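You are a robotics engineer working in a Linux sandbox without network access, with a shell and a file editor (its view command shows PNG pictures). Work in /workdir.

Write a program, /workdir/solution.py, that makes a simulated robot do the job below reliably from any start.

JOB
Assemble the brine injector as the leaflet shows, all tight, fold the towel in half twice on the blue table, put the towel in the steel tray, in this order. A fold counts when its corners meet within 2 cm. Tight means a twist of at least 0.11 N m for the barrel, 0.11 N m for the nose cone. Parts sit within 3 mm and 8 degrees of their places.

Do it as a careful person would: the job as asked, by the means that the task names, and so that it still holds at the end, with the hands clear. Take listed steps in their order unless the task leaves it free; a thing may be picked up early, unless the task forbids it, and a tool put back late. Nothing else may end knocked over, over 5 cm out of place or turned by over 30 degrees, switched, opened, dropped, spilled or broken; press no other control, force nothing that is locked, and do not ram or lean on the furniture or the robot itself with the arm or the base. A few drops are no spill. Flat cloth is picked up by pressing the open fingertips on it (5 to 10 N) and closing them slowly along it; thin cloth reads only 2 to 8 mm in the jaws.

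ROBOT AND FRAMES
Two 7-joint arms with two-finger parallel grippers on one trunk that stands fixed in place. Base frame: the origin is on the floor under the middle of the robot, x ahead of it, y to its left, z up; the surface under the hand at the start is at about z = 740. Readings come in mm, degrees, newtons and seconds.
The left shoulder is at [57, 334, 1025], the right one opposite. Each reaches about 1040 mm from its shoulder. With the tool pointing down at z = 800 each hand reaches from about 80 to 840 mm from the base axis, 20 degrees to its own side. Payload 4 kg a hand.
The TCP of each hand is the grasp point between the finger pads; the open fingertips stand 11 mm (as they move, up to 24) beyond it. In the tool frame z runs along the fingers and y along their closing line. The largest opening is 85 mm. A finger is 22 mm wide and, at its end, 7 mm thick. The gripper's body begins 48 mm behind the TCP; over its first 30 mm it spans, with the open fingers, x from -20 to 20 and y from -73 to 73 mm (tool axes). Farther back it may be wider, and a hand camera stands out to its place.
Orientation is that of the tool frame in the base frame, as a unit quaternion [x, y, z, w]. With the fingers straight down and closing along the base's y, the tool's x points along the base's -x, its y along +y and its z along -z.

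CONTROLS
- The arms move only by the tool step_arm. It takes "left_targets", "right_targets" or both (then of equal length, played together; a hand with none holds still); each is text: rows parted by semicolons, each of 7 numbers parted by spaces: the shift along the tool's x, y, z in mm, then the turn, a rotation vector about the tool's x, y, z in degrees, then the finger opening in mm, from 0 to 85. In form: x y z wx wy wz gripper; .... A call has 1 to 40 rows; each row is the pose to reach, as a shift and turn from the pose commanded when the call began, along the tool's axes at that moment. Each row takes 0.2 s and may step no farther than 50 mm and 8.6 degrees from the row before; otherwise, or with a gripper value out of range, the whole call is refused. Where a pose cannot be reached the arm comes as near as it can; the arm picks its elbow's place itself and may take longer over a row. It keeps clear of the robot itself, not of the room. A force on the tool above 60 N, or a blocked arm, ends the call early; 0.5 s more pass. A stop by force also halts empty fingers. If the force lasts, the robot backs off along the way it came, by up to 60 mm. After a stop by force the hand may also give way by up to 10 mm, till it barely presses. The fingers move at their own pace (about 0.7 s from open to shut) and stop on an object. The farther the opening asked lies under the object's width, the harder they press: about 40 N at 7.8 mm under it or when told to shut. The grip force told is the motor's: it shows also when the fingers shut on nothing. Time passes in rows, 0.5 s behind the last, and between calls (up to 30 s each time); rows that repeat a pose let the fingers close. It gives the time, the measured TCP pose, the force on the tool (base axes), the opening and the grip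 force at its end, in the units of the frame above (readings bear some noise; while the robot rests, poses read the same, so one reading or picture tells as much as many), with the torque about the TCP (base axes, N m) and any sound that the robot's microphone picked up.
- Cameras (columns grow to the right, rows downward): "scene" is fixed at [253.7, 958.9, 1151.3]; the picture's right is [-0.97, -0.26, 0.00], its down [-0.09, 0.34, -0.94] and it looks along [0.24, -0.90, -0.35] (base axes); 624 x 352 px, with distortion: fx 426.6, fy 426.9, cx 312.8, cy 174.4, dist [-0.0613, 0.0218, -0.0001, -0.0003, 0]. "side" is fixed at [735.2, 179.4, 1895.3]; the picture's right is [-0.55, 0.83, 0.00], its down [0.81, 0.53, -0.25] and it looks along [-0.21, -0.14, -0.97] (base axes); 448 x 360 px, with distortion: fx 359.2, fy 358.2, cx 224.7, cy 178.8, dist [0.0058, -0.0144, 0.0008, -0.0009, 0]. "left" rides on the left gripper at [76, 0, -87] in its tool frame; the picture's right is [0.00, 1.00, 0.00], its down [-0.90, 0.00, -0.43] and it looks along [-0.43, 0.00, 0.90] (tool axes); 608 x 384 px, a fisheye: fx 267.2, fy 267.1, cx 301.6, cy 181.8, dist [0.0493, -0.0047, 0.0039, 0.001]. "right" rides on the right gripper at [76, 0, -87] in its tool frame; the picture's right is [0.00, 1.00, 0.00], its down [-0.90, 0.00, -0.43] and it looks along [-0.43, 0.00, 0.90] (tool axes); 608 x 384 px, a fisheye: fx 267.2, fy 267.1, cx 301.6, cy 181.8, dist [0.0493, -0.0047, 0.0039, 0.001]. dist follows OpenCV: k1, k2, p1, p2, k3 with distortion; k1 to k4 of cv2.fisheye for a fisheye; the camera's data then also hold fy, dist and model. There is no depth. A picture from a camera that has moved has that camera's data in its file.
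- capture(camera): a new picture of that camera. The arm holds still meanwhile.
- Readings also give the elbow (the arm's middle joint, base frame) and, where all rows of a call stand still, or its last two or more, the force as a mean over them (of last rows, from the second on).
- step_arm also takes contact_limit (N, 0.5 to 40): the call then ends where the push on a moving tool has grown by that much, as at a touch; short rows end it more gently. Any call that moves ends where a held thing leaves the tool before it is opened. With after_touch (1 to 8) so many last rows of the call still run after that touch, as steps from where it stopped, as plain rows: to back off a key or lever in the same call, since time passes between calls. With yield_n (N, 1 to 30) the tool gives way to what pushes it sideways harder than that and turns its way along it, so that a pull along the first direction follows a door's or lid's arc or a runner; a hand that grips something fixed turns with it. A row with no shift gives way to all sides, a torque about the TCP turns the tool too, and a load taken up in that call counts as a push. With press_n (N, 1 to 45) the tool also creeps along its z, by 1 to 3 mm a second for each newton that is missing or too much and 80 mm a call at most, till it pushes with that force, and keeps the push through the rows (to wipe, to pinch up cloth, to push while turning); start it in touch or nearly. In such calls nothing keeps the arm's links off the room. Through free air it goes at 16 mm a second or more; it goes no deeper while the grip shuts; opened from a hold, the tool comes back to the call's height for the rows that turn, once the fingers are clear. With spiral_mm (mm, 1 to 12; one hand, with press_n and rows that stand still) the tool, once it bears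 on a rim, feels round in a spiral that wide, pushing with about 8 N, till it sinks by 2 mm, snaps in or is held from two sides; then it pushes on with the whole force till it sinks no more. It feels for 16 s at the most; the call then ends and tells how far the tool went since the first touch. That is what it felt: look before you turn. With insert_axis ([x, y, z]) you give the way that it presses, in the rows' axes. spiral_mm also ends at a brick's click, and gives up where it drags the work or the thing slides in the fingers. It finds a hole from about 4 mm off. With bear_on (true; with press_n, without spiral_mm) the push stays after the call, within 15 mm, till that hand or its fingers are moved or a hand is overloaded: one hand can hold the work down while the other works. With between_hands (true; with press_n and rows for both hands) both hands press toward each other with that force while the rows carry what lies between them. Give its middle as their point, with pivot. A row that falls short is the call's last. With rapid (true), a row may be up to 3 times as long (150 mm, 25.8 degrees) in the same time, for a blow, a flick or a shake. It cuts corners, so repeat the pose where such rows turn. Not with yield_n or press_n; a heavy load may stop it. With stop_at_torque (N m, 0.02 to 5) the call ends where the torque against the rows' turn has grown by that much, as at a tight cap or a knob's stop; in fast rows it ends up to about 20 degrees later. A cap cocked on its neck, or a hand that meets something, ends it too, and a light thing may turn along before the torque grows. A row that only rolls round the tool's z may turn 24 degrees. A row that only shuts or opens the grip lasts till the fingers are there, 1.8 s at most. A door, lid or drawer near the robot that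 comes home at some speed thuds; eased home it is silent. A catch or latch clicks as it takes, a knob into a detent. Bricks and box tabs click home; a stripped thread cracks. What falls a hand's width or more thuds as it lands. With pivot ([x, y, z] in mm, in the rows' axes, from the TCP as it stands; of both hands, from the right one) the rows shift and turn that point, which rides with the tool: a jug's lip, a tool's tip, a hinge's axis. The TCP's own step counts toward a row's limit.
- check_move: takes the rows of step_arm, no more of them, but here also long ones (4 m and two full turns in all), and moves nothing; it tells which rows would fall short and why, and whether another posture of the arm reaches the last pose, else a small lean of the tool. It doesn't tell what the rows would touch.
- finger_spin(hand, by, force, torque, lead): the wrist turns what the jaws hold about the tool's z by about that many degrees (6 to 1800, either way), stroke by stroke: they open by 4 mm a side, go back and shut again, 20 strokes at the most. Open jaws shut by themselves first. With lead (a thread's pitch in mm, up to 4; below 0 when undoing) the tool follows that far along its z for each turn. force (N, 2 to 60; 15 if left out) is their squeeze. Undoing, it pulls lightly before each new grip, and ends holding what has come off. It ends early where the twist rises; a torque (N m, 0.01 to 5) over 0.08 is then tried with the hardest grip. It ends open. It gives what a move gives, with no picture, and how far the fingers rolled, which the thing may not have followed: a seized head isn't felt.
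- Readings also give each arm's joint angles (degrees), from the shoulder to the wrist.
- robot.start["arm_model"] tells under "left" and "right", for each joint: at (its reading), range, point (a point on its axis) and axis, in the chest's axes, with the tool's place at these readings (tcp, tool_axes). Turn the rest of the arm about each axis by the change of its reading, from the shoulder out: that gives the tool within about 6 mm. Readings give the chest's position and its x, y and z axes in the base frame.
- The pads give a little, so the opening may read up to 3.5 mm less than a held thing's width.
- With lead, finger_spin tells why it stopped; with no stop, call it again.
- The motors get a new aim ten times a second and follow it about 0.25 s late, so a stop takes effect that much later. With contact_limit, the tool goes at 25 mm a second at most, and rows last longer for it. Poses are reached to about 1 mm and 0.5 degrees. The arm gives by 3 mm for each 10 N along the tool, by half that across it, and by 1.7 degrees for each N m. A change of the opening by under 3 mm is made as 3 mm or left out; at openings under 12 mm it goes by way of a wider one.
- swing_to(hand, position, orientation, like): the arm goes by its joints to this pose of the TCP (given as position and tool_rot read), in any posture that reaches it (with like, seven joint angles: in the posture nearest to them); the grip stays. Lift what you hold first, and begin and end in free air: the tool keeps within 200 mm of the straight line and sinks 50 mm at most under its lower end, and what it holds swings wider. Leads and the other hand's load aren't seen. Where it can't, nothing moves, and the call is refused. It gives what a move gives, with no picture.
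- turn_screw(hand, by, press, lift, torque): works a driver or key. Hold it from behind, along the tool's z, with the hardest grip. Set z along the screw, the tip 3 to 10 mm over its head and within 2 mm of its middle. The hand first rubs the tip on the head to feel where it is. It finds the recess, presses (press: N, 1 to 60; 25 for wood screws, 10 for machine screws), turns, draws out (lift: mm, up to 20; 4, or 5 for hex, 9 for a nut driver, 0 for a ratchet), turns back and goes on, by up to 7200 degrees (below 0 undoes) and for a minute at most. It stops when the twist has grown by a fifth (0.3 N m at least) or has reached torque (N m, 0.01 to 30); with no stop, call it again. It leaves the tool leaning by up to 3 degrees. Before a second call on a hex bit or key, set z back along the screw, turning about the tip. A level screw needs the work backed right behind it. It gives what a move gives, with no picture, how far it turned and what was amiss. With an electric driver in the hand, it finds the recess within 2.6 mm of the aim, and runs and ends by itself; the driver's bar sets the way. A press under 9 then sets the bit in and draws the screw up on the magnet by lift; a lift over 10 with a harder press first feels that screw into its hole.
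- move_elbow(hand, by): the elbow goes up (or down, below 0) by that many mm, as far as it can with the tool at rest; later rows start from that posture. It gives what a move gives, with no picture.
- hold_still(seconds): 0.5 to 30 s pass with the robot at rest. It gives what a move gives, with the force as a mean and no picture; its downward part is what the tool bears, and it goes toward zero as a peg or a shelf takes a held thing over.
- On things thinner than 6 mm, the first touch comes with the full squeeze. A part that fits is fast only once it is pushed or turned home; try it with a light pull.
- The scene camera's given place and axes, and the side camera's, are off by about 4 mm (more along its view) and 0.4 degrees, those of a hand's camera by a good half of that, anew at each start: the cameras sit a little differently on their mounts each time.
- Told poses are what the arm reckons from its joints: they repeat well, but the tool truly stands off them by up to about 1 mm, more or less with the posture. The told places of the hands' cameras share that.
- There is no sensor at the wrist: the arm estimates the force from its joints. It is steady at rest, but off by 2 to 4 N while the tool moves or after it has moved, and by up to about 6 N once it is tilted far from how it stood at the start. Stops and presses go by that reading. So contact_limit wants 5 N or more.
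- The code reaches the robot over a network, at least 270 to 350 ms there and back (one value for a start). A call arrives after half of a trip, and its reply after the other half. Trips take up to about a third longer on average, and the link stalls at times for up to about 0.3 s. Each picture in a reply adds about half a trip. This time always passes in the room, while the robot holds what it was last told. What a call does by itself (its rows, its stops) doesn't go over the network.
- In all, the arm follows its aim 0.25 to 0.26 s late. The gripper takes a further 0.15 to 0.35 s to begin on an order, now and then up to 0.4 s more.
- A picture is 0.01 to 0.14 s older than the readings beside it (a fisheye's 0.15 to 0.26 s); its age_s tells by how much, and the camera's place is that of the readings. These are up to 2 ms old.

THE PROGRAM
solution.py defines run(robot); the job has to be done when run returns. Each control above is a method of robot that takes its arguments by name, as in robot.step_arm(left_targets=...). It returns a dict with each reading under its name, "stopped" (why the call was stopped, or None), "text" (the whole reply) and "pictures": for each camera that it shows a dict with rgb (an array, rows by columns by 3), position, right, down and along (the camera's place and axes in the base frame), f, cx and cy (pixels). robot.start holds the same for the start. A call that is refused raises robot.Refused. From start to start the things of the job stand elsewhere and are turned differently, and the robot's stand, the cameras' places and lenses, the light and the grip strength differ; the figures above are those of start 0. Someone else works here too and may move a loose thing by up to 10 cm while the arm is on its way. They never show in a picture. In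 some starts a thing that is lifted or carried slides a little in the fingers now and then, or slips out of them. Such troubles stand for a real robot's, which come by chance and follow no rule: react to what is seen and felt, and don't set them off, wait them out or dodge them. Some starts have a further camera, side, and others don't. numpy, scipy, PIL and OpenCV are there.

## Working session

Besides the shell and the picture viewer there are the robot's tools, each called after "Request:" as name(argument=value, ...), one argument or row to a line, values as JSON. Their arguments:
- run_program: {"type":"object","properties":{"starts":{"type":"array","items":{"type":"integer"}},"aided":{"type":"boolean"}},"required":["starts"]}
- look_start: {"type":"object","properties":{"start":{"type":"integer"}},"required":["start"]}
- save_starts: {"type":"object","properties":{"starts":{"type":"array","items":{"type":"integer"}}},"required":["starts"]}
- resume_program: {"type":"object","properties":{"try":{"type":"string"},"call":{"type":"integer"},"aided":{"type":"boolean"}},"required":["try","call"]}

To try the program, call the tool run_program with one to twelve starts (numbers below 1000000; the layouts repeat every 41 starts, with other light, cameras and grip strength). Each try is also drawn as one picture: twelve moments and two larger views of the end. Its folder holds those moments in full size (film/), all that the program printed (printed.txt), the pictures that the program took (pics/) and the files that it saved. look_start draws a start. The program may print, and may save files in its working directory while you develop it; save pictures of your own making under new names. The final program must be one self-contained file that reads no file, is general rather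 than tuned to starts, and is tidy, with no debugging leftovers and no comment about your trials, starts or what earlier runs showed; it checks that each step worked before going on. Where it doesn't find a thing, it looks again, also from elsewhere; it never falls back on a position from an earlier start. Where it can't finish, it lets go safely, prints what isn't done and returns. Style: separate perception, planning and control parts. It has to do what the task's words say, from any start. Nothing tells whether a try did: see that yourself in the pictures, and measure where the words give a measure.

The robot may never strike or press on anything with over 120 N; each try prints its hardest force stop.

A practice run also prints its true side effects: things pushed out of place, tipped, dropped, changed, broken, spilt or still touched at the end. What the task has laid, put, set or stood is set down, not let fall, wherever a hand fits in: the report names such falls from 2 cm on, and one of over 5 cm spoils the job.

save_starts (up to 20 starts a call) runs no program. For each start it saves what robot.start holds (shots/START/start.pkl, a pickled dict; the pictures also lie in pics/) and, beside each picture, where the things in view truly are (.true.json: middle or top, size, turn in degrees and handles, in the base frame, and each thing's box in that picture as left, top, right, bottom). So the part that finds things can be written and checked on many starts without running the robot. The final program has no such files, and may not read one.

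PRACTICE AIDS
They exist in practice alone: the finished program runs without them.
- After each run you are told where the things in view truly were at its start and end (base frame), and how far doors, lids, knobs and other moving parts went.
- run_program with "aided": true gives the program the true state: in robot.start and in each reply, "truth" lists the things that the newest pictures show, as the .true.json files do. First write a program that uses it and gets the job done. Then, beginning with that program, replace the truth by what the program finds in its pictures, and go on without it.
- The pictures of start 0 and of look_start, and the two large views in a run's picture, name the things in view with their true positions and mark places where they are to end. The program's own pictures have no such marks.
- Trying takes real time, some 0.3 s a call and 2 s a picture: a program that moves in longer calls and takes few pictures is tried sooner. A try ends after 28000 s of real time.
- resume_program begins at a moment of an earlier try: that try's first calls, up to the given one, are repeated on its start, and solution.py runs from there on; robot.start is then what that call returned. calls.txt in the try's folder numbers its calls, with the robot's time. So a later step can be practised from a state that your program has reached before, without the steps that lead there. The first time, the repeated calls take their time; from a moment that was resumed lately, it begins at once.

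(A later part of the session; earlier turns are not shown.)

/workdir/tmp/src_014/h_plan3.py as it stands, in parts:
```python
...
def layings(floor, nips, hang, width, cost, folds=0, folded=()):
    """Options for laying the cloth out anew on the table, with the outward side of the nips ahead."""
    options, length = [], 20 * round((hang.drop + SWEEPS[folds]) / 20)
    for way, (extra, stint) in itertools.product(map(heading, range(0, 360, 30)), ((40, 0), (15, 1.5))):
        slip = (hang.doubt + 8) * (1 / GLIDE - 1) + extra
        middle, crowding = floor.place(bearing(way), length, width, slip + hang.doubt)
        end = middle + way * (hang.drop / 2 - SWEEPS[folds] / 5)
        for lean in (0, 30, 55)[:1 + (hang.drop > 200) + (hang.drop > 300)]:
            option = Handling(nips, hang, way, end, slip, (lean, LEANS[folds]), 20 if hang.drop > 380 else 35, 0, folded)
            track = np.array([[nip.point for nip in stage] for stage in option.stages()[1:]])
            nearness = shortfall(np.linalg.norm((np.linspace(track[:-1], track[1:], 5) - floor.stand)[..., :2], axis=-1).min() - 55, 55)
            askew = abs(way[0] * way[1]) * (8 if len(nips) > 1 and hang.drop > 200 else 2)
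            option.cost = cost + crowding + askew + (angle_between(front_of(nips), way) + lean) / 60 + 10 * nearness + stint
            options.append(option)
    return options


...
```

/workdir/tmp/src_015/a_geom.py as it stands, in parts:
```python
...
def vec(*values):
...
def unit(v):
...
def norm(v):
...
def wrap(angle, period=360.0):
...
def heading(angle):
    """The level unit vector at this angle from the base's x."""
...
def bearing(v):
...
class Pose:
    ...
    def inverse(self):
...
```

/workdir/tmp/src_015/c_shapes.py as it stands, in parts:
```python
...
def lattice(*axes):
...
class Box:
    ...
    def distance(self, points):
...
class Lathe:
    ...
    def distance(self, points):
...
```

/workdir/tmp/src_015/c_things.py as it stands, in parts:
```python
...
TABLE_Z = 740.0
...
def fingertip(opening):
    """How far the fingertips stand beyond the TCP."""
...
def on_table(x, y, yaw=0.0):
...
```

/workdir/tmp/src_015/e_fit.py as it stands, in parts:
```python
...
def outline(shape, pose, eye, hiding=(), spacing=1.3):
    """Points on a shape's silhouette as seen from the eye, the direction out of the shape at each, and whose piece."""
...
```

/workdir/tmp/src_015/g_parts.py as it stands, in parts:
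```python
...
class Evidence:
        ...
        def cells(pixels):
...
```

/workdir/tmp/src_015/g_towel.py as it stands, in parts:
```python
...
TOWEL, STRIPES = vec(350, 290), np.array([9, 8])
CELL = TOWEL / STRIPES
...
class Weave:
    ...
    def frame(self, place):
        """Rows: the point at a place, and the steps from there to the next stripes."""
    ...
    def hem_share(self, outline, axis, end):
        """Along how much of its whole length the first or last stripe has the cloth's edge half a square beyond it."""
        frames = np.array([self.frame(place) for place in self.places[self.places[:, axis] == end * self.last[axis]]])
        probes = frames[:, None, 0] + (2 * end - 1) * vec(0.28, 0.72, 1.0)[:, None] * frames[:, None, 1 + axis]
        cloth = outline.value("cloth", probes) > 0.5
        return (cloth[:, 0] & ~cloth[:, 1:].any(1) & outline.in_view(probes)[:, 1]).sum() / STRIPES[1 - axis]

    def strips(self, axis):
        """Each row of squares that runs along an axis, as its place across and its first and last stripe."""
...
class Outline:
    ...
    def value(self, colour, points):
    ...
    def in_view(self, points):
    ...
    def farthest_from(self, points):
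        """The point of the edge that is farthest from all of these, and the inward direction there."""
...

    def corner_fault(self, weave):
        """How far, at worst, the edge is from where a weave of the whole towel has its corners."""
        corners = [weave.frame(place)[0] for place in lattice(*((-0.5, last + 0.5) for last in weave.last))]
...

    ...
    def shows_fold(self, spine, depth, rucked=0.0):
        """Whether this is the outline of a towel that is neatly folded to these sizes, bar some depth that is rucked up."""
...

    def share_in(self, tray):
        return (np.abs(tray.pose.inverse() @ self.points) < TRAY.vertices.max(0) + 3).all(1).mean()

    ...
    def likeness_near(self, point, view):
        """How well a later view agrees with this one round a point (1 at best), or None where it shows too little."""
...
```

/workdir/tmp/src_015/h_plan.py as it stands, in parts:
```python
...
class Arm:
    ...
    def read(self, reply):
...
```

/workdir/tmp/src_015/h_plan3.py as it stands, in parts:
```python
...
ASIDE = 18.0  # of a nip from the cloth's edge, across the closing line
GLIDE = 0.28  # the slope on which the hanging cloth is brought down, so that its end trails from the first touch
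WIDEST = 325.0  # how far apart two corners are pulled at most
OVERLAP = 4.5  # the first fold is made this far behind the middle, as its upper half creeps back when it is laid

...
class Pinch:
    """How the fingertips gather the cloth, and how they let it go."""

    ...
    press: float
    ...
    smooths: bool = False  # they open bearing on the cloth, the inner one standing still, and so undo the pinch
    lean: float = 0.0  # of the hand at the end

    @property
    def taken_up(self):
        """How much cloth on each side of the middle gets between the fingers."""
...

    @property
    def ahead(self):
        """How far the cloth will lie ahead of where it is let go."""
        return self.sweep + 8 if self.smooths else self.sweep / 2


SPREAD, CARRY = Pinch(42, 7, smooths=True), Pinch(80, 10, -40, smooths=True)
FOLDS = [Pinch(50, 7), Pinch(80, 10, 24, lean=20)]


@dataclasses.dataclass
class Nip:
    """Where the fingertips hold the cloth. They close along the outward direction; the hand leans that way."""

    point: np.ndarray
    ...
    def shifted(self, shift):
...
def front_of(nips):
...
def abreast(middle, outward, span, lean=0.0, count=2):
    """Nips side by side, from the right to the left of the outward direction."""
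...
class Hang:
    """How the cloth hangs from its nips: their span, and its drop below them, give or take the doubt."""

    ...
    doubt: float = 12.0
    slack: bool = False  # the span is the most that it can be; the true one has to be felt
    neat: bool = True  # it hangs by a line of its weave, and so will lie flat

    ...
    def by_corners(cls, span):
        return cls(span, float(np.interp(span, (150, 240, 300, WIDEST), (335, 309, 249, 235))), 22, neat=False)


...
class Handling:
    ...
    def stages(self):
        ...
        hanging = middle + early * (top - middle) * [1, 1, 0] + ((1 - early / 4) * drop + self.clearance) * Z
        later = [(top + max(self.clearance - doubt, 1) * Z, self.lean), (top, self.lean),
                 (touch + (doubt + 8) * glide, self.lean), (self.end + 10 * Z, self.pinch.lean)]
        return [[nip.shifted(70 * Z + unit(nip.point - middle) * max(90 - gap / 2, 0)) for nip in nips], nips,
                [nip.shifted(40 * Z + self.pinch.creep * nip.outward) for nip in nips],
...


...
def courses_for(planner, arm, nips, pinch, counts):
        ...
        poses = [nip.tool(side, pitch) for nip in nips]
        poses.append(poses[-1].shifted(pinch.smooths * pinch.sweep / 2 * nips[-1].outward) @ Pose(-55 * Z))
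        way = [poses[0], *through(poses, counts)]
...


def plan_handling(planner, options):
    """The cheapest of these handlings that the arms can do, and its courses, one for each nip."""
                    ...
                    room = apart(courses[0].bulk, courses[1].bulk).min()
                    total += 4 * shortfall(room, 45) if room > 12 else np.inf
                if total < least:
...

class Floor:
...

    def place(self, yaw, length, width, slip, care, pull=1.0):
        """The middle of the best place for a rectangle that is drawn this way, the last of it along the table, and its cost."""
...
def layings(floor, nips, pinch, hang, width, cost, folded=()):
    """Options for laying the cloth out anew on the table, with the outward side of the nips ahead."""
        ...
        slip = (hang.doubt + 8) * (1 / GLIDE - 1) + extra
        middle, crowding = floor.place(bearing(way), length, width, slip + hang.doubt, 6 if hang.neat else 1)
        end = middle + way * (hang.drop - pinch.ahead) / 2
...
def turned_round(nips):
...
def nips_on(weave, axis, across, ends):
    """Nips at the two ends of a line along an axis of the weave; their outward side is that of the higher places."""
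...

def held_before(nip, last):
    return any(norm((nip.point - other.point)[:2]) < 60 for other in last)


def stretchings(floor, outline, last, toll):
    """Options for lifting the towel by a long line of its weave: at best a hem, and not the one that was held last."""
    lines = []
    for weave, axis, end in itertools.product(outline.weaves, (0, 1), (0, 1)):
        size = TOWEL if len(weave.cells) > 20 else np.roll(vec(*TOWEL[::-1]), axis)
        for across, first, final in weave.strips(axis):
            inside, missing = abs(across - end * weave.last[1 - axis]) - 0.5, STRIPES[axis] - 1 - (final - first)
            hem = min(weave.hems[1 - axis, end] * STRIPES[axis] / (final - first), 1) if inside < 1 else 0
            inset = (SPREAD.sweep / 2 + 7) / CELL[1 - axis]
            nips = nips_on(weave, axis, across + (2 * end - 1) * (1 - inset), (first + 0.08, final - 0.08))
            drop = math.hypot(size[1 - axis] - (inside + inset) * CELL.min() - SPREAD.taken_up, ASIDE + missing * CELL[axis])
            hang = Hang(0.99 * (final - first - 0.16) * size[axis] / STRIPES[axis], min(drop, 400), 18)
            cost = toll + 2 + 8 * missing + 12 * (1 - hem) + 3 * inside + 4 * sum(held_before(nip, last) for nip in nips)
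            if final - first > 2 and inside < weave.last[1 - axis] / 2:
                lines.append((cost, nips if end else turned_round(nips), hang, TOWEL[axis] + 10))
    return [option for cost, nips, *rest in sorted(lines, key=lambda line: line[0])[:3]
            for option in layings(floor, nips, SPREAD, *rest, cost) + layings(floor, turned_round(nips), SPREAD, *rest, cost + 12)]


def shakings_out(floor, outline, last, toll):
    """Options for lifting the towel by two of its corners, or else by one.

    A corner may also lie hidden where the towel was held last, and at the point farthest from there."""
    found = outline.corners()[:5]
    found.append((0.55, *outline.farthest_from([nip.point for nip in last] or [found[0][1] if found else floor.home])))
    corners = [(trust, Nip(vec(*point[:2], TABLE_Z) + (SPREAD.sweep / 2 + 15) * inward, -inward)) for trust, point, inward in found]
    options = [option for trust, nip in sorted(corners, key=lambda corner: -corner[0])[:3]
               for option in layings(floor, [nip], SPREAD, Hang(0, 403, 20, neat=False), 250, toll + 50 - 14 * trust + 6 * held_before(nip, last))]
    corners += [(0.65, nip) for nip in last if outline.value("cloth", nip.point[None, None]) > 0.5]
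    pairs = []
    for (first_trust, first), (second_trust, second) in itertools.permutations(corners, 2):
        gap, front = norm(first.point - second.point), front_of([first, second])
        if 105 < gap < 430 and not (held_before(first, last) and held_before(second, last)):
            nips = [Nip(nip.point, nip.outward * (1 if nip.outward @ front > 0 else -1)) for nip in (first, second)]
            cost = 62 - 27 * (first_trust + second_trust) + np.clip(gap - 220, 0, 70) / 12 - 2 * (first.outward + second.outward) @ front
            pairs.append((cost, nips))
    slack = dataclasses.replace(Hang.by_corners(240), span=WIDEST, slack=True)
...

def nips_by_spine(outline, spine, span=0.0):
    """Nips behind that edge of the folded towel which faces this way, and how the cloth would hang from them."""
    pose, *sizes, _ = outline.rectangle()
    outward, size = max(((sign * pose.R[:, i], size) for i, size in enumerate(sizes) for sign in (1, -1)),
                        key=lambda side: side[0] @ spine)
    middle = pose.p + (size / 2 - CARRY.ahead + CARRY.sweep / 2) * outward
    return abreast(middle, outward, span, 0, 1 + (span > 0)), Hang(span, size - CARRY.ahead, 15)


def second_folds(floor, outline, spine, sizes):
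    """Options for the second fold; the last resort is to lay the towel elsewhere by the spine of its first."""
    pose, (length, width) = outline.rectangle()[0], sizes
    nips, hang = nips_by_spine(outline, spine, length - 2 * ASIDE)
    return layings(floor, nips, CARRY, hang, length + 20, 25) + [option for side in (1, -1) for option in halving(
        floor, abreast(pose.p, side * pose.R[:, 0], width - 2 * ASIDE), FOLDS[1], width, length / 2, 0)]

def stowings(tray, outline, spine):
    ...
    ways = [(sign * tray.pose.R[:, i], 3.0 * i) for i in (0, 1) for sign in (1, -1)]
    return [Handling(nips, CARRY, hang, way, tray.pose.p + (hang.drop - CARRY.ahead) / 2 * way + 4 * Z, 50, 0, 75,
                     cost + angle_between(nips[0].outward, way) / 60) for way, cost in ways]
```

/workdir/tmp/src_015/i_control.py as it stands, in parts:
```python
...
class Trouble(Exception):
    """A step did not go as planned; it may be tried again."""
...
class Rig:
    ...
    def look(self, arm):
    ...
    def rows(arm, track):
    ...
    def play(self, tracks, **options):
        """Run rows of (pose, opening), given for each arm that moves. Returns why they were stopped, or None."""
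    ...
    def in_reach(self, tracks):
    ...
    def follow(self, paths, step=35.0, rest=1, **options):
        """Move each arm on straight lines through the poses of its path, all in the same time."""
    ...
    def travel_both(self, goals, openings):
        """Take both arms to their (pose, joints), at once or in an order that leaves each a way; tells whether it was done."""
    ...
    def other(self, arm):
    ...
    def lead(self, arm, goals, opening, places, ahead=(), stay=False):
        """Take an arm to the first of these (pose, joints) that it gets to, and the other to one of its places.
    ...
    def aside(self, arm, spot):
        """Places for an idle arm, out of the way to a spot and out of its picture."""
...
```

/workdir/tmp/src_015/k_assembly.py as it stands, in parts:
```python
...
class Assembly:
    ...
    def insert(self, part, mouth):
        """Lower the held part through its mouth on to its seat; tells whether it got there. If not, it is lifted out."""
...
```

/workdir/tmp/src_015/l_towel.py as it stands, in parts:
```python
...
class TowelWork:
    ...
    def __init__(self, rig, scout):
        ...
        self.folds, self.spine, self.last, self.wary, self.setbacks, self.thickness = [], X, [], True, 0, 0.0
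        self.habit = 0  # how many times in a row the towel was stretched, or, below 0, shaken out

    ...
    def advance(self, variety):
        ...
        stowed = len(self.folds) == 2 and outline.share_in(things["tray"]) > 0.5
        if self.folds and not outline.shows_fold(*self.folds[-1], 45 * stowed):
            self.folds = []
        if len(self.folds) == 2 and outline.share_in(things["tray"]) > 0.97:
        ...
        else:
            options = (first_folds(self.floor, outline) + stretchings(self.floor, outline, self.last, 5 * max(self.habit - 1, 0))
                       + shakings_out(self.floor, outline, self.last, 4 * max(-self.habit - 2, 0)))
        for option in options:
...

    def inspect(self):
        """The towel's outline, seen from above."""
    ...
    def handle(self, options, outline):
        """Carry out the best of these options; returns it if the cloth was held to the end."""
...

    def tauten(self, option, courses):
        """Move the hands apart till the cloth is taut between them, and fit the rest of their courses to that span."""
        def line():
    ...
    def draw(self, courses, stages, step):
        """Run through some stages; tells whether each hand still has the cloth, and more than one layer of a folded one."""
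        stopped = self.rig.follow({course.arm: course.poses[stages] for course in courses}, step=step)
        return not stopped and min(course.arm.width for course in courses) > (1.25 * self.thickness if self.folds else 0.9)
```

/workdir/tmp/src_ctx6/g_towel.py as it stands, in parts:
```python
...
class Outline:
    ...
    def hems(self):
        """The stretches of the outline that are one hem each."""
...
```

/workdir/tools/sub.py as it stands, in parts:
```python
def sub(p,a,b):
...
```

```bash
cd /workdir; grep -c "out of reach" runs/015_start*/log.txt | tr '\n' ' '; grep -h "out of reach" runs/01[45]_start*/log.txt | cut -c1-260 | head; cat tools/sub.py; cat tmp/fk3.py tmp/fk4.py; cat tmp/op.py; cat tools/par.sh
```

```text
runs/015_start14/log.txt:0 runs/015_start18/log.txt:2 runs/015_start2/log.txt:0 runs/015_start22/log.txt:0 runs/015_start23/log.txt:0 runs/015_start26/log.txt:0 runs/015_start32/log.txt:2 runs/015_start38/log.txt:0 runs/015_start39/log.txt:0 runs/015_start40/log.txt:3 runs/015_start7/log.txt:0 runs/015_start81/log.txt:0   #65 step_arm t=221.4 l [ 407.6 -334.  1109. ] F[ 1.6  2.4 -1.2] w2.2 r [ 601.  -369.7 1113. ] F[-1.   0.3  1.2] w2.2  rows 12 q57 left hand out of reach, approached as far as the arm can: row 10 (row 10: the arm would meet the other arm; short by 18.0 mm and
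  #66 step_arm t=223.5 l [ 404.2 -357.6 1105.2] F[1.5 2.9 0.9] w2.2 r [ 605.3 -374.9 1106.7] F[-1.1  0.2 -0.4] w2.2  rows 38 q22 left hand out of reach, approached as far as the arm can: row 2 (row 2: the arm would meet the other arm; short by 4.0 mm and 1.0 d
  #39 step_arm t=127.2 l [715.1   1.4 765.1] F[-0.5  0.1  4.2] w42.4 r [ 720.9 -159.1  767.1] F[-1.6 -0.5  5.5] w42.8 {'press_n': 5} rows 15 q18 left hand out of reach, approached as far as the arm can: row 15 (row 15: joint 4 at its end (1 is at the shoulder)
  #40 step_arm t=128.7 l [714.3   2.8 785.7] F[-0.1 -1.   0.3] w42.4 r [ 720.5 -173.4  792.5] F[ 0.3  1.2 -1.2] w42.4  rows 6 q2 left hand out of reach, approached as far as the arm can: row 3 (row 3: joint 4 at its end (1 is at the shoulder); short by 11.0 mm
  #60 step_arm t=193.0 l [712.1  -4.1 767.1] F[ 1.6 -0.4  5.5] w31.6 r [ 712.3 -153.3  767.7] F[-1.1 -1.1  5.6] w31.9 {'press_n': 5} rows 16 q13 left hand out of reach, approached as far as the arm can: row 13 (row 13: joint 4 at its end (1 is at the shoulder)
  #61 step_arm t=195.1 l [709.3  -6.7 795.1] F[ 1.1  0.9 -0.7] w50.4 r [ 711.8 -165.2  807.8] F[-1.3 -2.  -1. ] w49.9  rows 6 q9 left hand out of reach, approached as far as the arm can: row 4 (row 4: joint 4 at its end (1 is at the shoulder); short by 12.0 mm
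  #97 step_arm t=306.4 l [ 433.4 -364.6 1101.7] F[ 1.8  0.8 -0.9] w4.3 r [ 645.4 -381.3 1102.9] F[-3.   0.  -0.5] w2.9  rows 23 q67 left hand out of reach, approached as far as the arm can: row 22 (row 22: the arm would meet the other arm; short by 19.0 mm and
def sub(p,a,b):
    p='/workdir/'+p; s=open(p).read(); assert s.count(a)==1,(p,a,s.count(a)); open(p,'w').write(s.replace(a,b))
exec(open('/workdir/tmp/fk2.py').read())
def pickle_dump(*a): pass
pickle = type('P', (), {'dump': staticmethod(pickle_dump)})
def find_furniture(views):
    T = TRUTH; t = np.array(T['blue table']['top']); b = T['drying board']
    l = T.get('leaflet', {'yaw': -90, 'centre': t + [130, 10, 0]}); R = turn(Z, wrap(l['yaw'] + 90, 180))
    th = {'table top': Body(TABLE_TOP, Pose(t)), 'stand': Body(STAND, Pose(t + [-50, 245, 0]), colour='white'), 'board': Body(BOARD, on_table(*b['centre'][:2], b['yaw'] + 90)),
          'tray': Body(TRAY, on_table(*T['tray'].get('top', T['tray'].get('centre'))[:2], T['tray']['yaw'])), 'leaflet': Body(LEAFLET, Pose(vec(*l['centre'][:2], 740) - R @ vec(96, 0, 0), R @ LEAFLET_LEAN))}
    th["leaflet's foot"] = Body(LEAFLET_FOOT, Pose(th['leaflet'].pose.p, R))
    CLOTH.update(pose=on_table(*T['towel']['centre'][:2], 37 * SEED), size=(230, 220), cut=(-10, -120)[SEED % 2]); CLOTH['tray'] = th['tray']
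    return {n: (b, 1) for n, b in th.items()}
def find_tray(views): return CLOTH['tray'], 1
def camera_mount(*a): return Pose(np.zeros(3))
def refine(body, *a, **k): return body, 1
def find_towel(*a): return heap_round(np.array(TRUTH['towel']['centre']) + 95 * Lathe.CIRCLE, 55)
def search(part, *a): return true_body(part.name), 0.9
def recognise(part, views, spot, things, reach): return things[part.name], 0.9
class Evidence:
    def __init__(self, view, part, things): self.part = part
def match(*a): return 0.9
Scout.mind_board = lambda self, view: True
class StandViews:
    known = []
    def __init__(self, views, things, part, pose): self.things, self.part = things, part
    def mouth(self): return self.things['stand'].pose @ vec(self.part.place, 0, self.part.entry)
    def held(self, pose, tool): return self.part.at(pose)
    def seated(self, pose): return self.part.at(pose), 0.9
_take, _bring, _release, _press = Assembly.take, Assembly.bring, Assembly.release, Assembly.press
def take(self, step): self.rig.robot.robot.grip = step.pick.hold.width; self.part = step.part; return _take(self, step)
def release(self, arm, access): _release(self, arm, access); self.rig.robot.robot.grip = 2.5
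def bring(self, pose, step, limit=6):
    low = TABLE_Z + self.part.seat + 1 - pose.p[2]
    _bring(self, pose.shifted(max(low, 0) * Z), step, limit); return low > 0
def press(self, clicks): self.rig.clicks += (SEED % 2 == 0 or not self.hand.load)
Assembly.take, Assembly.bring, Assembly.release, Assembly.press = take, bring, release, press
_pinch = TowelWork.pinch
def pinch(self, *a): self.rig.robot.robot.grip = self.rig.robot.robot.cloth = 2.2 + 1.3 * len(self.folds); return _pinch(self, *a)
TowelWork.pinch = pinch
_handle2 = TowelWork.handle
def handle(self, options, outline):
    r = _handle2(self, options, outline)
    if r and len(self.folds) == 2: CLOTH.update(pose=Pose(CLOTH['tray'].pose.p * [1, 1, 0] + [0, 0, 740], CLOTH['pose'].R))
    return r
TowelWork.handle = handle
def run(robot):
    rig, scout = begin(robot)
    guarded(rig, lambda: towel_only(rig, scout))
import sys; sys.path.insert(0,'tools')
from common import *
import re,ast
run,s=map(int,sys.argv[1].split(':'))
rig,_=start_views(s,run); floor=None
for f in files(run,s,'inspect0')[:int(os.environ.get('N',6))]:
    v=loadv(f)
    if 'towel' not in v.truth: continue
    t=v.truth['towel']; rig.things.update({k:b for k,b in things_of(v).items() if k not in PART})
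    rig.things['injector']=Body(Shape(Lathe((22,70),(22,240))),rig.things['stand'].pose)
    for a in rig.arms: a.read(v.state)
    floor=floor or Floor(rig.things); o=Outline(v,rig.things,vec(*t['centre'][:2],740)); rig.things['towel']=o.body(45)
    t0=time.time(); groups=first_folds(floor,o),stretchings(floor,o,[],0),shakings_out(floor,o,[],0); t1=time.time()
    opt,c=plan_handling(rig.planner,sum(groups,[])); C=np.array(t['own_corners'])
    def mn(g): return '%.0f'%min([x.cost for x in g],default=99)
    print(s,os.path.basename(f)[:4],'a%.2f'%(o.area/101500),'fold',mn(groups[0]),'hem',mn(groups[1]),'pair',mn([x for x in groups[2] if x.hang.slack]),'one',mn([x for x in groups[2] if not x.hang.slack]),'->',
      *(opt and ('%.0f'%opt.cost,'fold%d'%opt.folded[0] if opt.folded else 'pair' if opt.hang.slack else 'hem%d'%opt.hang.span if opt.hang.span else 'one','way %.0f lean %d'%(bearing(opt.way),opt.lean),*['%s%d'%('ABCD'[np.linalg.norm((C-n.point)[:,:2],axis=1).argmin()],np.linalg.norm((C-n.point)[:,:2],axis=1).min()) for n in opt.nips],[round(k.cost) for k in c],'tail %.0f'%floor.inland(opt.end-opt.hang.drop*opt.way)) or ['NONE']),'cpu %.1f %.1f'%(t1-t0,time.time()-t1),flush=True)
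#!/bin/bash
# par.sh script starts... : run on two cores
S=$1; shift; export OMP_NUM_THREADS=1 OPENBLAS_NUM_THREADS=1
printf '%s\n' "$@" | xargs -P2 -n1 python $S
```

```bash
cd /workdir; cat > tmp/ed1.py <<'E'
import sys; sys.path.insert(0,'tools')
from sub import sub
P='src/h_plan3.py'
sub(P,'''WIDEST = 325.0  # how far apart two corners are pulled at most
''','''WIDEST = 315.0  # how far apart two corners are pulled at most
HOVER = 3.0  # of the fingertips over the table, before they are pressed on to smooth the cloth
''')
sub(P,'''    lean: float = 0.0  # of the hand at the end

''','''    lean: float = 0.0  # of the hand at the end
    tug: float = 0.0  # they come down backwards, so that the hem falls outward, and then draw the cloth taut again by this much

''')
sub(P,'''        return self.sweep + 8 if self.smooths else self.sweep / 2


SPREAD, CARRY = Pinch(42, 7, smooths=True), Pinch(80, 10, -40, smooths=True)
FOLDS = [Pinch(50, 7), Pinch(80, 10, 24, lean=20)]
''','''        return self.sweep + 8 if self.smooths else self.sweep / 2

    @property
    def stroke(self):
        """How far the hand goes outward while it lets go."""
        return self.smooths * self.sweep / 2 + self.tug


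SHAKE, FLIP, SPREAD = Pinch(42, 7), Pinch(42, 7), Pinch(42, 7, smooths=True, tug=32)
FOLDS, CARRY = (Pinch(50, 7), Pinch(80, 10, 12, lean=20)), Pinch(80, 10, -40, smooths=True)
''')
sub(P,'''    slack: bool = False  # the span is the most that it can be; the true one has to be felt
''','''    slack: bool = False  # the span is a guess; the true one has to be felt
''')
sub(P,'''(150, 240, 300, WIDEST), (335, 309, 249, 235))), 22, neat=False)''','''(150, 215, 275, WIDEST), (330, 305, 247, 245))), 22, neat=False)''')
sub(P,'''        later = [(top + max(self.clearance - doubt, 1) * Z, self.lean), (top, self.lean),
                 (touch + (doubt + 8) * glide, self.lean), (self.end + 10 * Z, self.pinch.lean)]
''','''        later = [(top + max(self.clearance - doubt, 1) * Z, self.lean), (top, self.lean), (touch + (doubt + 8) * glide, self.lean)]
        if self.pinch.smooths:
            later += [(self.end - self.pinch.tug / 3 * way + 28 * Z, 0), (self.end - self.pinch.tug * way + HOVER * Z, 0)]
        else:
            later += [(self.end + 10 * Z, self.pinch.lean)]
''')
sub(P,'''shifted(pinch.smooths * pinch.sweep / 2 * nips[-1].outward)''','''shifted(pinch.stroke * nips[-1].outward)''')
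sub(P,'''if room > 12 else np.inf''','''if room > 20 else np.inf''')
sub(P,'''    def place(self, yaw, length, width, slip, care, pull=1.0):''','''    def place(self, yaw, length, width, slip, care=6.0, pull=1.0):''')
sub(P,'''slip + hang.doubt, 6 if hang.neat else 1)''','''slip + hang.doubt)''')
s=open(P).read()
a=s.index('def held_before'); b=s.index('def nips_by_spine')
s=s[:a]+'''def held_before(nip, last):
    return any(norm((nip.point - other.point)[:2]) < 60 for other in last)


def stretchings(floor, outline, last, toll):
    """Options for lifting the towel by a long line of its weave: at best a hem, and the one that trailed last.

    By a short hem with its corners out it is turned over: that leaves the held edge on top, where it falls open in the first fold."""
    lines = []
    for weave, axis, end in itertools.product(outline.weaves, (0, 1), (0, 1)):
        size, hem_at = TOWEL if len(weave.cells) > 20 else np.roll(vec(*TOWEL[::-1]), axis), end * weave.last[1 - axis]
        doubled = outline.area < 0.6 * TOWEL.prod() and weave.last[axis] > 6 and weave.last[1 - axis] < 4
        for across, first, final in weave.strips(axis):
            inside, missing = abs(across - hem_at) - 0.5, STRIPES[axis] - 1 - (final - first)
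            if final - first < 3 or inside >= weave.last[1 - axis] / 2:
                continue
            hem = min(weave.hems[1 - axis, end] * STRIPES[axis] / (final - first), 1) if inside <= doubled else 0
            fault = outline.fault(weave, np.roll(lattice((first - 0.5, final + 0.5), [hem_at + end - 0.5]), axis, 1))
            inset = (SPREAD.sweep / 2 + 7) / CELL[1 - axis]
            nips = nips_on(weave, axis, across + (2 * end - 1) * (1 - inset), (first + 0.08, final - 0.08))
            nips = nips if end else turned_round(nips)
            span = max(norm(nips[0].point - nips[1].point), (final - first - 0.18) * size[axis] / STRIPES[axis]) + 1
            drop = math.hypot(size[1 - axis] - (inside + inset) * CELL.min() - SPREAD.taken_up, ASIDE + missing * CELL[axis])
            leading = 1 + (nips[0].outward @ last[0].outward if last else 0)
            doubt = leading * (1 if weave.last[1 - axis] == STRIPES[1 - axis] - 1 else 6) + 12 * (1 - hem) + min(fault, 20) / 3
            turned = axis == 1 and missing == inside == 0 and hem > 0.7 and fault < 8 and not doubled
            lines.append((toll + 8 * missing + (3 + 3 * doubled) * abs(inside - doubled) + doubt - 8 * turned, turned, nips,
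                          Hang(span, min(drop, 400), 18), TOWEL[axis] + 10))
    return [option for cost, turned, nips, *rest in sorted(lines, key=lambda line: line[0])[:3]
            for option in layings(floor, nips, SPREAD, *rest, cost + 12 * turned)
            + layings(floor, turned_round(nips), FLIP if turned else SHAKE, *rest, cost + 12 * (not turned))]


def shakings_out(floor, outline, last, toll):
    """Options for lifting the towel by two of its corners, or else by one.

    A corner may also lie hidden where the towel was held last, and at the point farthest from there."""
    found = outline.corners()[:5]
    found.append((0.55, *outline.farthest_from([nip.point for nip in last] or [found[0][1] if found else floor.home])))
    corners = [(trust, Nip(vec(*point[:2], TABLE_Z) + 45 * inward, -inward)) for trust, point, inward in found]
    options = [option for trust, nip in sorted(corners, key=lambda corner: -corner[0])[:3]
               for option in layings(floor, [nip.shifted(-15 * nip.outward)], SHAKE, Hang(0, 380, 20, neat=False), 250,
                                     toll + 50 - 14 * trust + 6 * held_before(nip, last))]
    corners += [(0.65, nip) for nip in last if outline.value("cloth", nip.point[None, None]) > 0.5]
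    pairs = []
    for (first_trust, first), (second_trust, second) in itertools.permutations(corners, 2):
        gap, front = norm(first.point - second.point), front_of([first, second])
        if 100 < gap < 430 and not (held_before(first, last) and held_before(second, last)):
            nips = [Nip(nip.point, nip.outward * (1 if nip.outward @ front > 0 else -1)) for nip in (first, second)]
            cost = 62 - 27 * (first_trust + second_trust) + np.clip(gap - 210, 0, 70) / 12 - 2 * (first.outward + second.outward) @ front
            pairs.append((cost, nips))
    slack = dataclasses.replace(Hang.by_corners(215), slack=True)
    return options + [option for cost, nips in sorted(pairs, key=lambda pair: pair[0])[:6]
                      for option in layings(floor, nips, SHAKE, slack, 350, toll + cost)]


def halving(floor, nips, pinch, spine, depth, cost):
    """Options for folding the cloth along the line through two nips, by lifting it there and laying it down doubled."""
    return layings(floor, nips, pinch, Hang(norm(nips[0].point - nips[1].point), depth - pinch.taken_up), spine + 20, cost, (spine, depth))


def first_folds(floor, outline, flap):
    """Options for the first fold, if the towel lies open, but for a flap on top of the short hem that lies this way.

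    Its middle is found by counting stripes from the other hem."""
    options = []
    for weave, side in itertools.product(outline.weaves[:1], (1, -1)):
        onward, whole = unit(weave.frame(weave.last / 2)[1]) @ flap, (weave.last == STRIPES - 1).all()
        if whole or abs(onward) > 0.9 and weave.last[0] > 4 and weave.last[1] == STRIPES[1] - 1:
            start, sense, reach = *((weave.last[0], -1) if onward < 0 else (0, 1)), STRIPES[0] - 0.5 if whole else 5
            ends = ASIDE / CELL[1] - 0.5, STRIPES[1] - 0.5 - ASIDE / CELL[1]
            nips = nips_on(weave, 1, start + sense * (STRIPES[0] - 1) / 2 - side * OVERLAP / CELL[0], ends)
            fault = outline.fault(weave, lattice(start + sense * vec(-0.5, 2, 4, reach), (-0.5, STRIPES[1] - 0.5)))
            lacking = int(reach) * weave.last[1] - (np.abs(weave.cells[:, 0] - start) < reach).sum()
            cost = 5 * max(fault - 5, 0) + 4 * max(lacking - 1, 0) + 3 * (side * onward > 0) - 25
            options += halving(floor, nips if side > 0 else turned_round(nips), FOLDS[0], TOWEL[1], TOWEL[0] / 2, cost)
    return options


'''+s[b:]
open(P,'w').write(s)
sub(P,'''    pose, *sizes, _ = outline.rectangle()
    outward, size = max(((sign * pose.R[:, i], size) for i, size in enumerate(sizes) for sign in (1, -1)),
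                        key=lambda side: side[0] @ spine)
    middle = pose.p + (size / 2 - CARRY.ahead + CARRY.sweep / 2) * outward
    return abreast(middle, outward, span, 0, 1 + (span > 0)), Hang(span, size - CARRY.ahead, 15)
''','''    pose, depth, _ = outline.rectangle(spine)
    middle = pose @ ((depth / 2 - CARRY.ahead + CARRY.sweep / 2) * X)
    return abreast(middle, pose.R[:, 0], span, 0, 1 + (span > 0)), Hang(span, depth - CARRY.ahead, 15)
''')
sub(P,'''    pose, (length, width) = outline.rectangle()[0], sizes
''','''    pose, (length, width) = outline.rectangle(spine)[0], sizes
''')
sub(P,'''side * pose.R[:, 0], width - 2 * ASIDE)''','''side * pose.R[:, 1], width - 2 * ASIDE)''')
sub(P,'''way + 4 * Z, 50, 0, 75,''','''way + 9 * Z, 50, 0, 75,''')

G='src/g_towel.py'
s=open(G).read()
a=s.index('    def corner_fault'); b=s.index('    def share_in')
s=s[:a]+'''    def fault(self, weave, places):
        """How far, at worst, the edge is from some places of a weave."""
        return spatial.distance.cdist([weave.frame(place)[0] for place in places], self.points).min(1).max()

    def rectangle(self, way):
        """The rectangle that fits best: its pose, with x as near to this way as may be, its depth that way and its width."""
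        yaw = np.angle(((self.normals[self.free] @ (1, 1j, 0)) ** 4).sum(), deg=True) / 4
        yaw = bearing(way) + wrap(yaw - bearing(way), 90)
        ways = np.array([heading(yaw + 90 * i) for i in range(4)])
        reaches = np.array([np.median(self.points[np.argsort(self.normals @ way)[-len(self.points) // 7:]] @ way) for way in ways])
        return on_table(*((reaches[:2] - reaches[2:]) / 2 @ ways[:2])[:2], yaw), *reaches[:2] + reaches[2:]

    def fold_gap(self, way, spine, depth):
        """How far apart the corners are of a towel that was folded to these sizes, with its spine lying this way.

        Layers that don't match make the outline too large at the open edge, or stand out from under the top one."""
        pose, deep, wide = self.rectangle(way)
        if not self.weaves or abs(deep - depth) > 40 or abs(wide - spine) > 40:
            return np.inf
        weave, ring, ends = self.weaves[0], (pose.inverse() @ self.points)[:, :2], []
        tops = (pose.inverse() @ [weave.frame(place)[0] for place in lattice(*((-0.5, last + 0.5) for last in weave.last))])[:, :2]
        for outward in (vec(-1, 1), vec(-1, -1)):
            distances = np.linalg.norm(ring - outward * (deep, wide) / 2, axis=1)
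            tip = (outward * ring[distances < distances.min() + 35]).max(0)
            ends.append((*tip, np.linalg.norm(outward * tops - tip + 4, axis=1).min()))
        backs, sides, uncovered = np.transpose(ends)
        bulge = 6 if spine > 200 else 10
        return max(math.hypot(sides.sum() - spine - bulge, 2 * (deep / 2 + backs.max() - depth - bulge)),
                   uncovered.max() if spine > 200 else uncovered.min())

'''+s[b:]
open(G,'w').write(s)
sub(G,'''        return (cloth[:, 0] & ~cloth[:, 1:].any(1) & outline.in_view(probes)[:, 1]).sum() / STRIPES[1 - axis]''',
'''        return np.where(outline.in_view(probes)[:, 1], ~cloth[:, 1:].any(1), 0.75)[cloth[:, 0]].sum() / STRIPES[1 - axis]''')

L='src/l_towel.py'
sub(L,'''        self.habit = 0  #''','''        self.flap = np.zeros(3)  # towards the short hem that lies turned back on top, if one does
        self.habit = 0  #''')
sub(L,'''        if self.folds and not outline.shows_fold(*self.folds[-1], 45 * stowed):
''','''        if self.folds and not self.is_folded(outline, stowed):
''')
sub(L,'''            options = (first_folds(self.floor, outline) + stretchings(self.floor, outline, self.last, 5 * max(self.habit - 1, 0))
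                       + shakings_out''','''            options = (first_folds(self.floor, outline, self.flap)
                       + stretchings(self.floor, outline, self.last, 5 * max(self.habit - 1, 0))
                       + shakings_out''')
sub(L,'''    def inspect(self):''','''    def is_folded(self, outline, stowed):
        if stowed:
            return max(outline.rectangle(self.spine)[1:]) < max(self.folds[-1]) + 35
        return outline.fold_gap(self.spine, *self.folds[-1]) < 20

    def inspect(self):''')
s=open(L).read()
a=s.index('    def handle'); b=s.index('    def tauten')
s=s[:a]+'''    def handle(self, options, outline):
        """Carry out the best of these options; returns it if the cloth was held to the end."""
        rig = self.rig
        option, courses = self.approach(options)
        arms = [course.arm for course in courses]
        if self.wary and (outline.likeness_near(option.nips[-1].point, rig.look(arms[-1])) or 1) < 0.45:
            self.wary = False
            return None
        self.wary = True
        held = self.pinch(option, courses) and self.lay(option, courses)
        rig.follow({arm: [arm.pose @ Pose(-55 * Z)] for arm in arms}, step=12)
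        self.setbacks = 0 if held else self.setbacks + 1
        if held:
            self.spine, self.spot = option.way, vec(*option.end[:2], TABLE_Z) - (option.hang.drop - option.pinch.ahead) / 2 * option.way
            self.long = self.spine if option.hang.drop > option.hang.span + 20 else np.cross(Z, self.spine)
            self.last = abreast(option.end + (option.pinch.ahead - 28) * option.way, option.way, option.hang.span, 0, len(arms))
            self.flap = option.way * (option.pinch is FLIP)
        return option if held else None

    def approach(self, options):
        """Bring the hands over the nips of the best option whose whole course is in reach from there."""
        rig = self.rig
        for _ in range(4):
            option, courses = plan_handling(rig.planner, options)
            if courses is None:
                break
            with contextlib.suppress(Blocked):
                if self.hover(courses, option.pinch.sweep) and rig.in_reach({c.arm: [(pose, 20) for pose in c.way] for c in courses}):
                    return option, courses
            options = [other for other in options if other.nips is not option.nips or other.way @ option.way < 0.99]
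        raise Trouble("the hands can't get at the towel")

    def hover(self, courses, opening):
        rig, arms = self.rig, [course.arm for course in courses]
        if len(courses) == 2:
            return rig.travel_both({c.arm: (c.poses[0], c.joints[0]) for c in courses}, dict.fromkeys(arms, opening))
        stops, idle = list(zip(courses[0].way, courses[0].joints)), rig.other(arms[0])
        nearest = max((pose.p for pose in courses[0].way), key=lambda point: idle.kinematics.outward * point[1])
        rig.lead(arms[0], stops[:1], opening, rig.aside(idle, nearest), stops[::3])
        return True

    def pinch(self, option, courses):
        """Gather the cloth up between the fingers and lift it a little. If a layer stays behind, smooth it out again.

        So also if it is bunched crosswise between them, which would make a fold come out askew."""
        rig, pinch = self.rig, option.pinch
        widths = np.linspace(pinch.sweep, 0, round(pinch.sweep / 6) + 1)
        creeps = {c.arm: np.outer(1 - widths / pinch.sweep, pinch.creep * nip.outward) for c, nip in zip(courses, option.nips)}
        rig.follow({c.arm: [c.poses[1].shifted((fingertip(pinch.sweep) - 13) * Z)] for c in courses}, step=15, rest=0)
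        closing = {arm: [(arm.aim.shifted(shift), width) for shift, width in zip(shifts, widths)] for arm, shifts in creeps.items()}
        rig.play({arm: rows[:1] * 8 + rows + rows[-1:] for arm, rows in closing.items()}, press_n=pinch.press + 3 * min(self.setbacks, 2))
        pressed = {arm: arm.pose for arm in closing}
        bunched = option.folded and self.setbacks < 2 and max(arm.width for arm in closing) > 8.5
        if not bunched and self.draw(courses, slice(2, 3), 12):
            self.thickness = self.thickness if self.folds else min(arm.width for arm in closing)
            return True
        rig.follow({arm: [pose.shifted(HOVER * Z)] for arm, pose in pressed.items()}, step=10, rest=0)
        self.smooth({arm: -shifts[-1] for arm, shifts in creeps.items()}, pinch.sweep)
        return False

    def smooth(self, shifts, sweep):
        """Set the fingertips down on the cloth and open them along it, while each hand makes its shift."""
        widths = [0] * 6 + list(np.linspace(0, sweep, round(sweep / 5) + 1))
        self.rig.play({arm: [(arm.aim.shifted((fingertip(width) - fingertip(0) - HOVER + 1) * Z + width / sweep * shift), width)
                             for width in widths] for arm, shift in shifts.items()}, press_n=5)

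    def lay(self, option, courses):
        """Let the cloth hang, draw it out and open the fingers; tells whether they held it to the end."""
        rig, arms = self.rig, [course.arm for course in courses]
        held = not option.hang.slack or self.draw(courses, slice(3, 4), 25) and self.tauten(option, courses)
        held = held and self.draw(courses, slice(3, 5), 25) and self.draw(courses, slice(5, 8), 18)
        held = held and (not option.pinch.smooths or self.draw(courses, slice(8, -1), 9))
        if not held:
            self.last, self.flap = [], np.zeros(3)
            rig.follow({arm: [arm.pose.shifted(min(TABLE_Z + 45 - arm.pose.p[2], 0) * Z)] for arm in arms}, step=20, contact_limit=8)
        if held and option.pinch.smooths:
            self.smooth(dict.fromkeys(arms, option.pinch.stroke * option.way), option.pinch.sweep)
        else:
            rig.play({arm: [(arm.aim, width) for width in (16, 32)] for arm in arms})
        return held

'''+s[b:]
open(L,'w').write(s)
sub(L,'''        """Run through some stages; tells whether each hand still has the cloth, and more than one layer of a folded one."""
        stopped = self.rig.follow({course.arm: course.poses[stages] for course in courses}, step=step)
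        return not stopped and min(''','''        """Run through some stages; tells whether each hand got there with the cloth, and with more than one layer of a folded one."""
        self.rig.follow({course.arm: course.poses[stages] for course in courses}, step=step)
        arrived = all(norm(course.arm.pose.p - course.poses[stages][-1].p) < 12 for course in courses)
        return arrived and min(''')
E
python tmp/ed1.py; grep -n "rectangle\|corner_fault\|shows_fold" src/*.py exp/e8.py tmp/fk*.py tools/*.py | grep -v "^src/g_towel"; cat tmp/fk2.py
```

```text
src/f_furniture.py:30:    """Points along the sides of a level rectangle."""
src/h_plan3.py:196:        """The middle of the best place for a rectangle that is drawn this way, the last of it along the table, and its cost."""
src/h_plan3.py:322:    pose, depth, _ = outline.rectangle(spine)
src/h_plan3.py:329:    pose, (length, width) = outline.rectangle(spine)[0], sizes
src/l_towel.py:58:            return max(outline.rectangle(self.spine)[1:]) < max(self.folds[-1]) + 35
exp/e8.py:50:        log('LOOK', now(), 'folds', len(s.folds), 'area %.2f' % (o.area / 101500), 'rect %.0f %.0f %.2f' % o.rectangle()[1:], 'weaves', [(len(w.cells), w.last.astype(int).tolist(), w.hems.round(1).tolist()) for w in o.weaves[:2]], *safe(tw))
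CLOTH={}
def render(pic,F):
    if not CLOTH: return pic["rgb"]
    v=View(pic); px=np.stack(np.meshgrid(np.arange(608),np.arange(384)),-1); P=v.on_level(px,742); q=CLOTH['pose'].inverse()@P; L,W=CLOTH['size']
    im=np.zeros((384,608,3))+v.table_colour; white=v.table_colour/TABLE_BLUE*0.85
    inside=(np.abs(q[...,0])<L/2)&(np.abs(q[...,1])<W/2)
    if CLOTH['cut']: inside&=(q[...,0]+q[...,1]<CLOTH['cut'])
    cell=CELL if CLOTH.get('long',L>W) else CELL[::-1]
    st=(np.abs((q[...,:2]+(L/2,W/2))%cell-cell/2)<4).any(-1)
    im[inside]=white; im[inside&st]=white*(0.85,0.3,0.3)
    return np.clip(im,0,255).astype(np.uint8)
_h=TowelWork.handle
def _handle(self,options,outline):
    n=len(self.folds)
    r=_h(self,options,outline)
    if r:
        span=r.hang.span
        size=(r.folded[1]+4,r.folded[0]+4) if r.folded else (self.folds[-1][1]+4,self.folds[-1][0]+4) if n else (290,350) if span>270 else (350,290)
        CLOTH.update(pose=on_table(*self.spot[:2],bearing(self.spine)),size=size,cut=0)
    return r
TowelWork.handle=_handle
```

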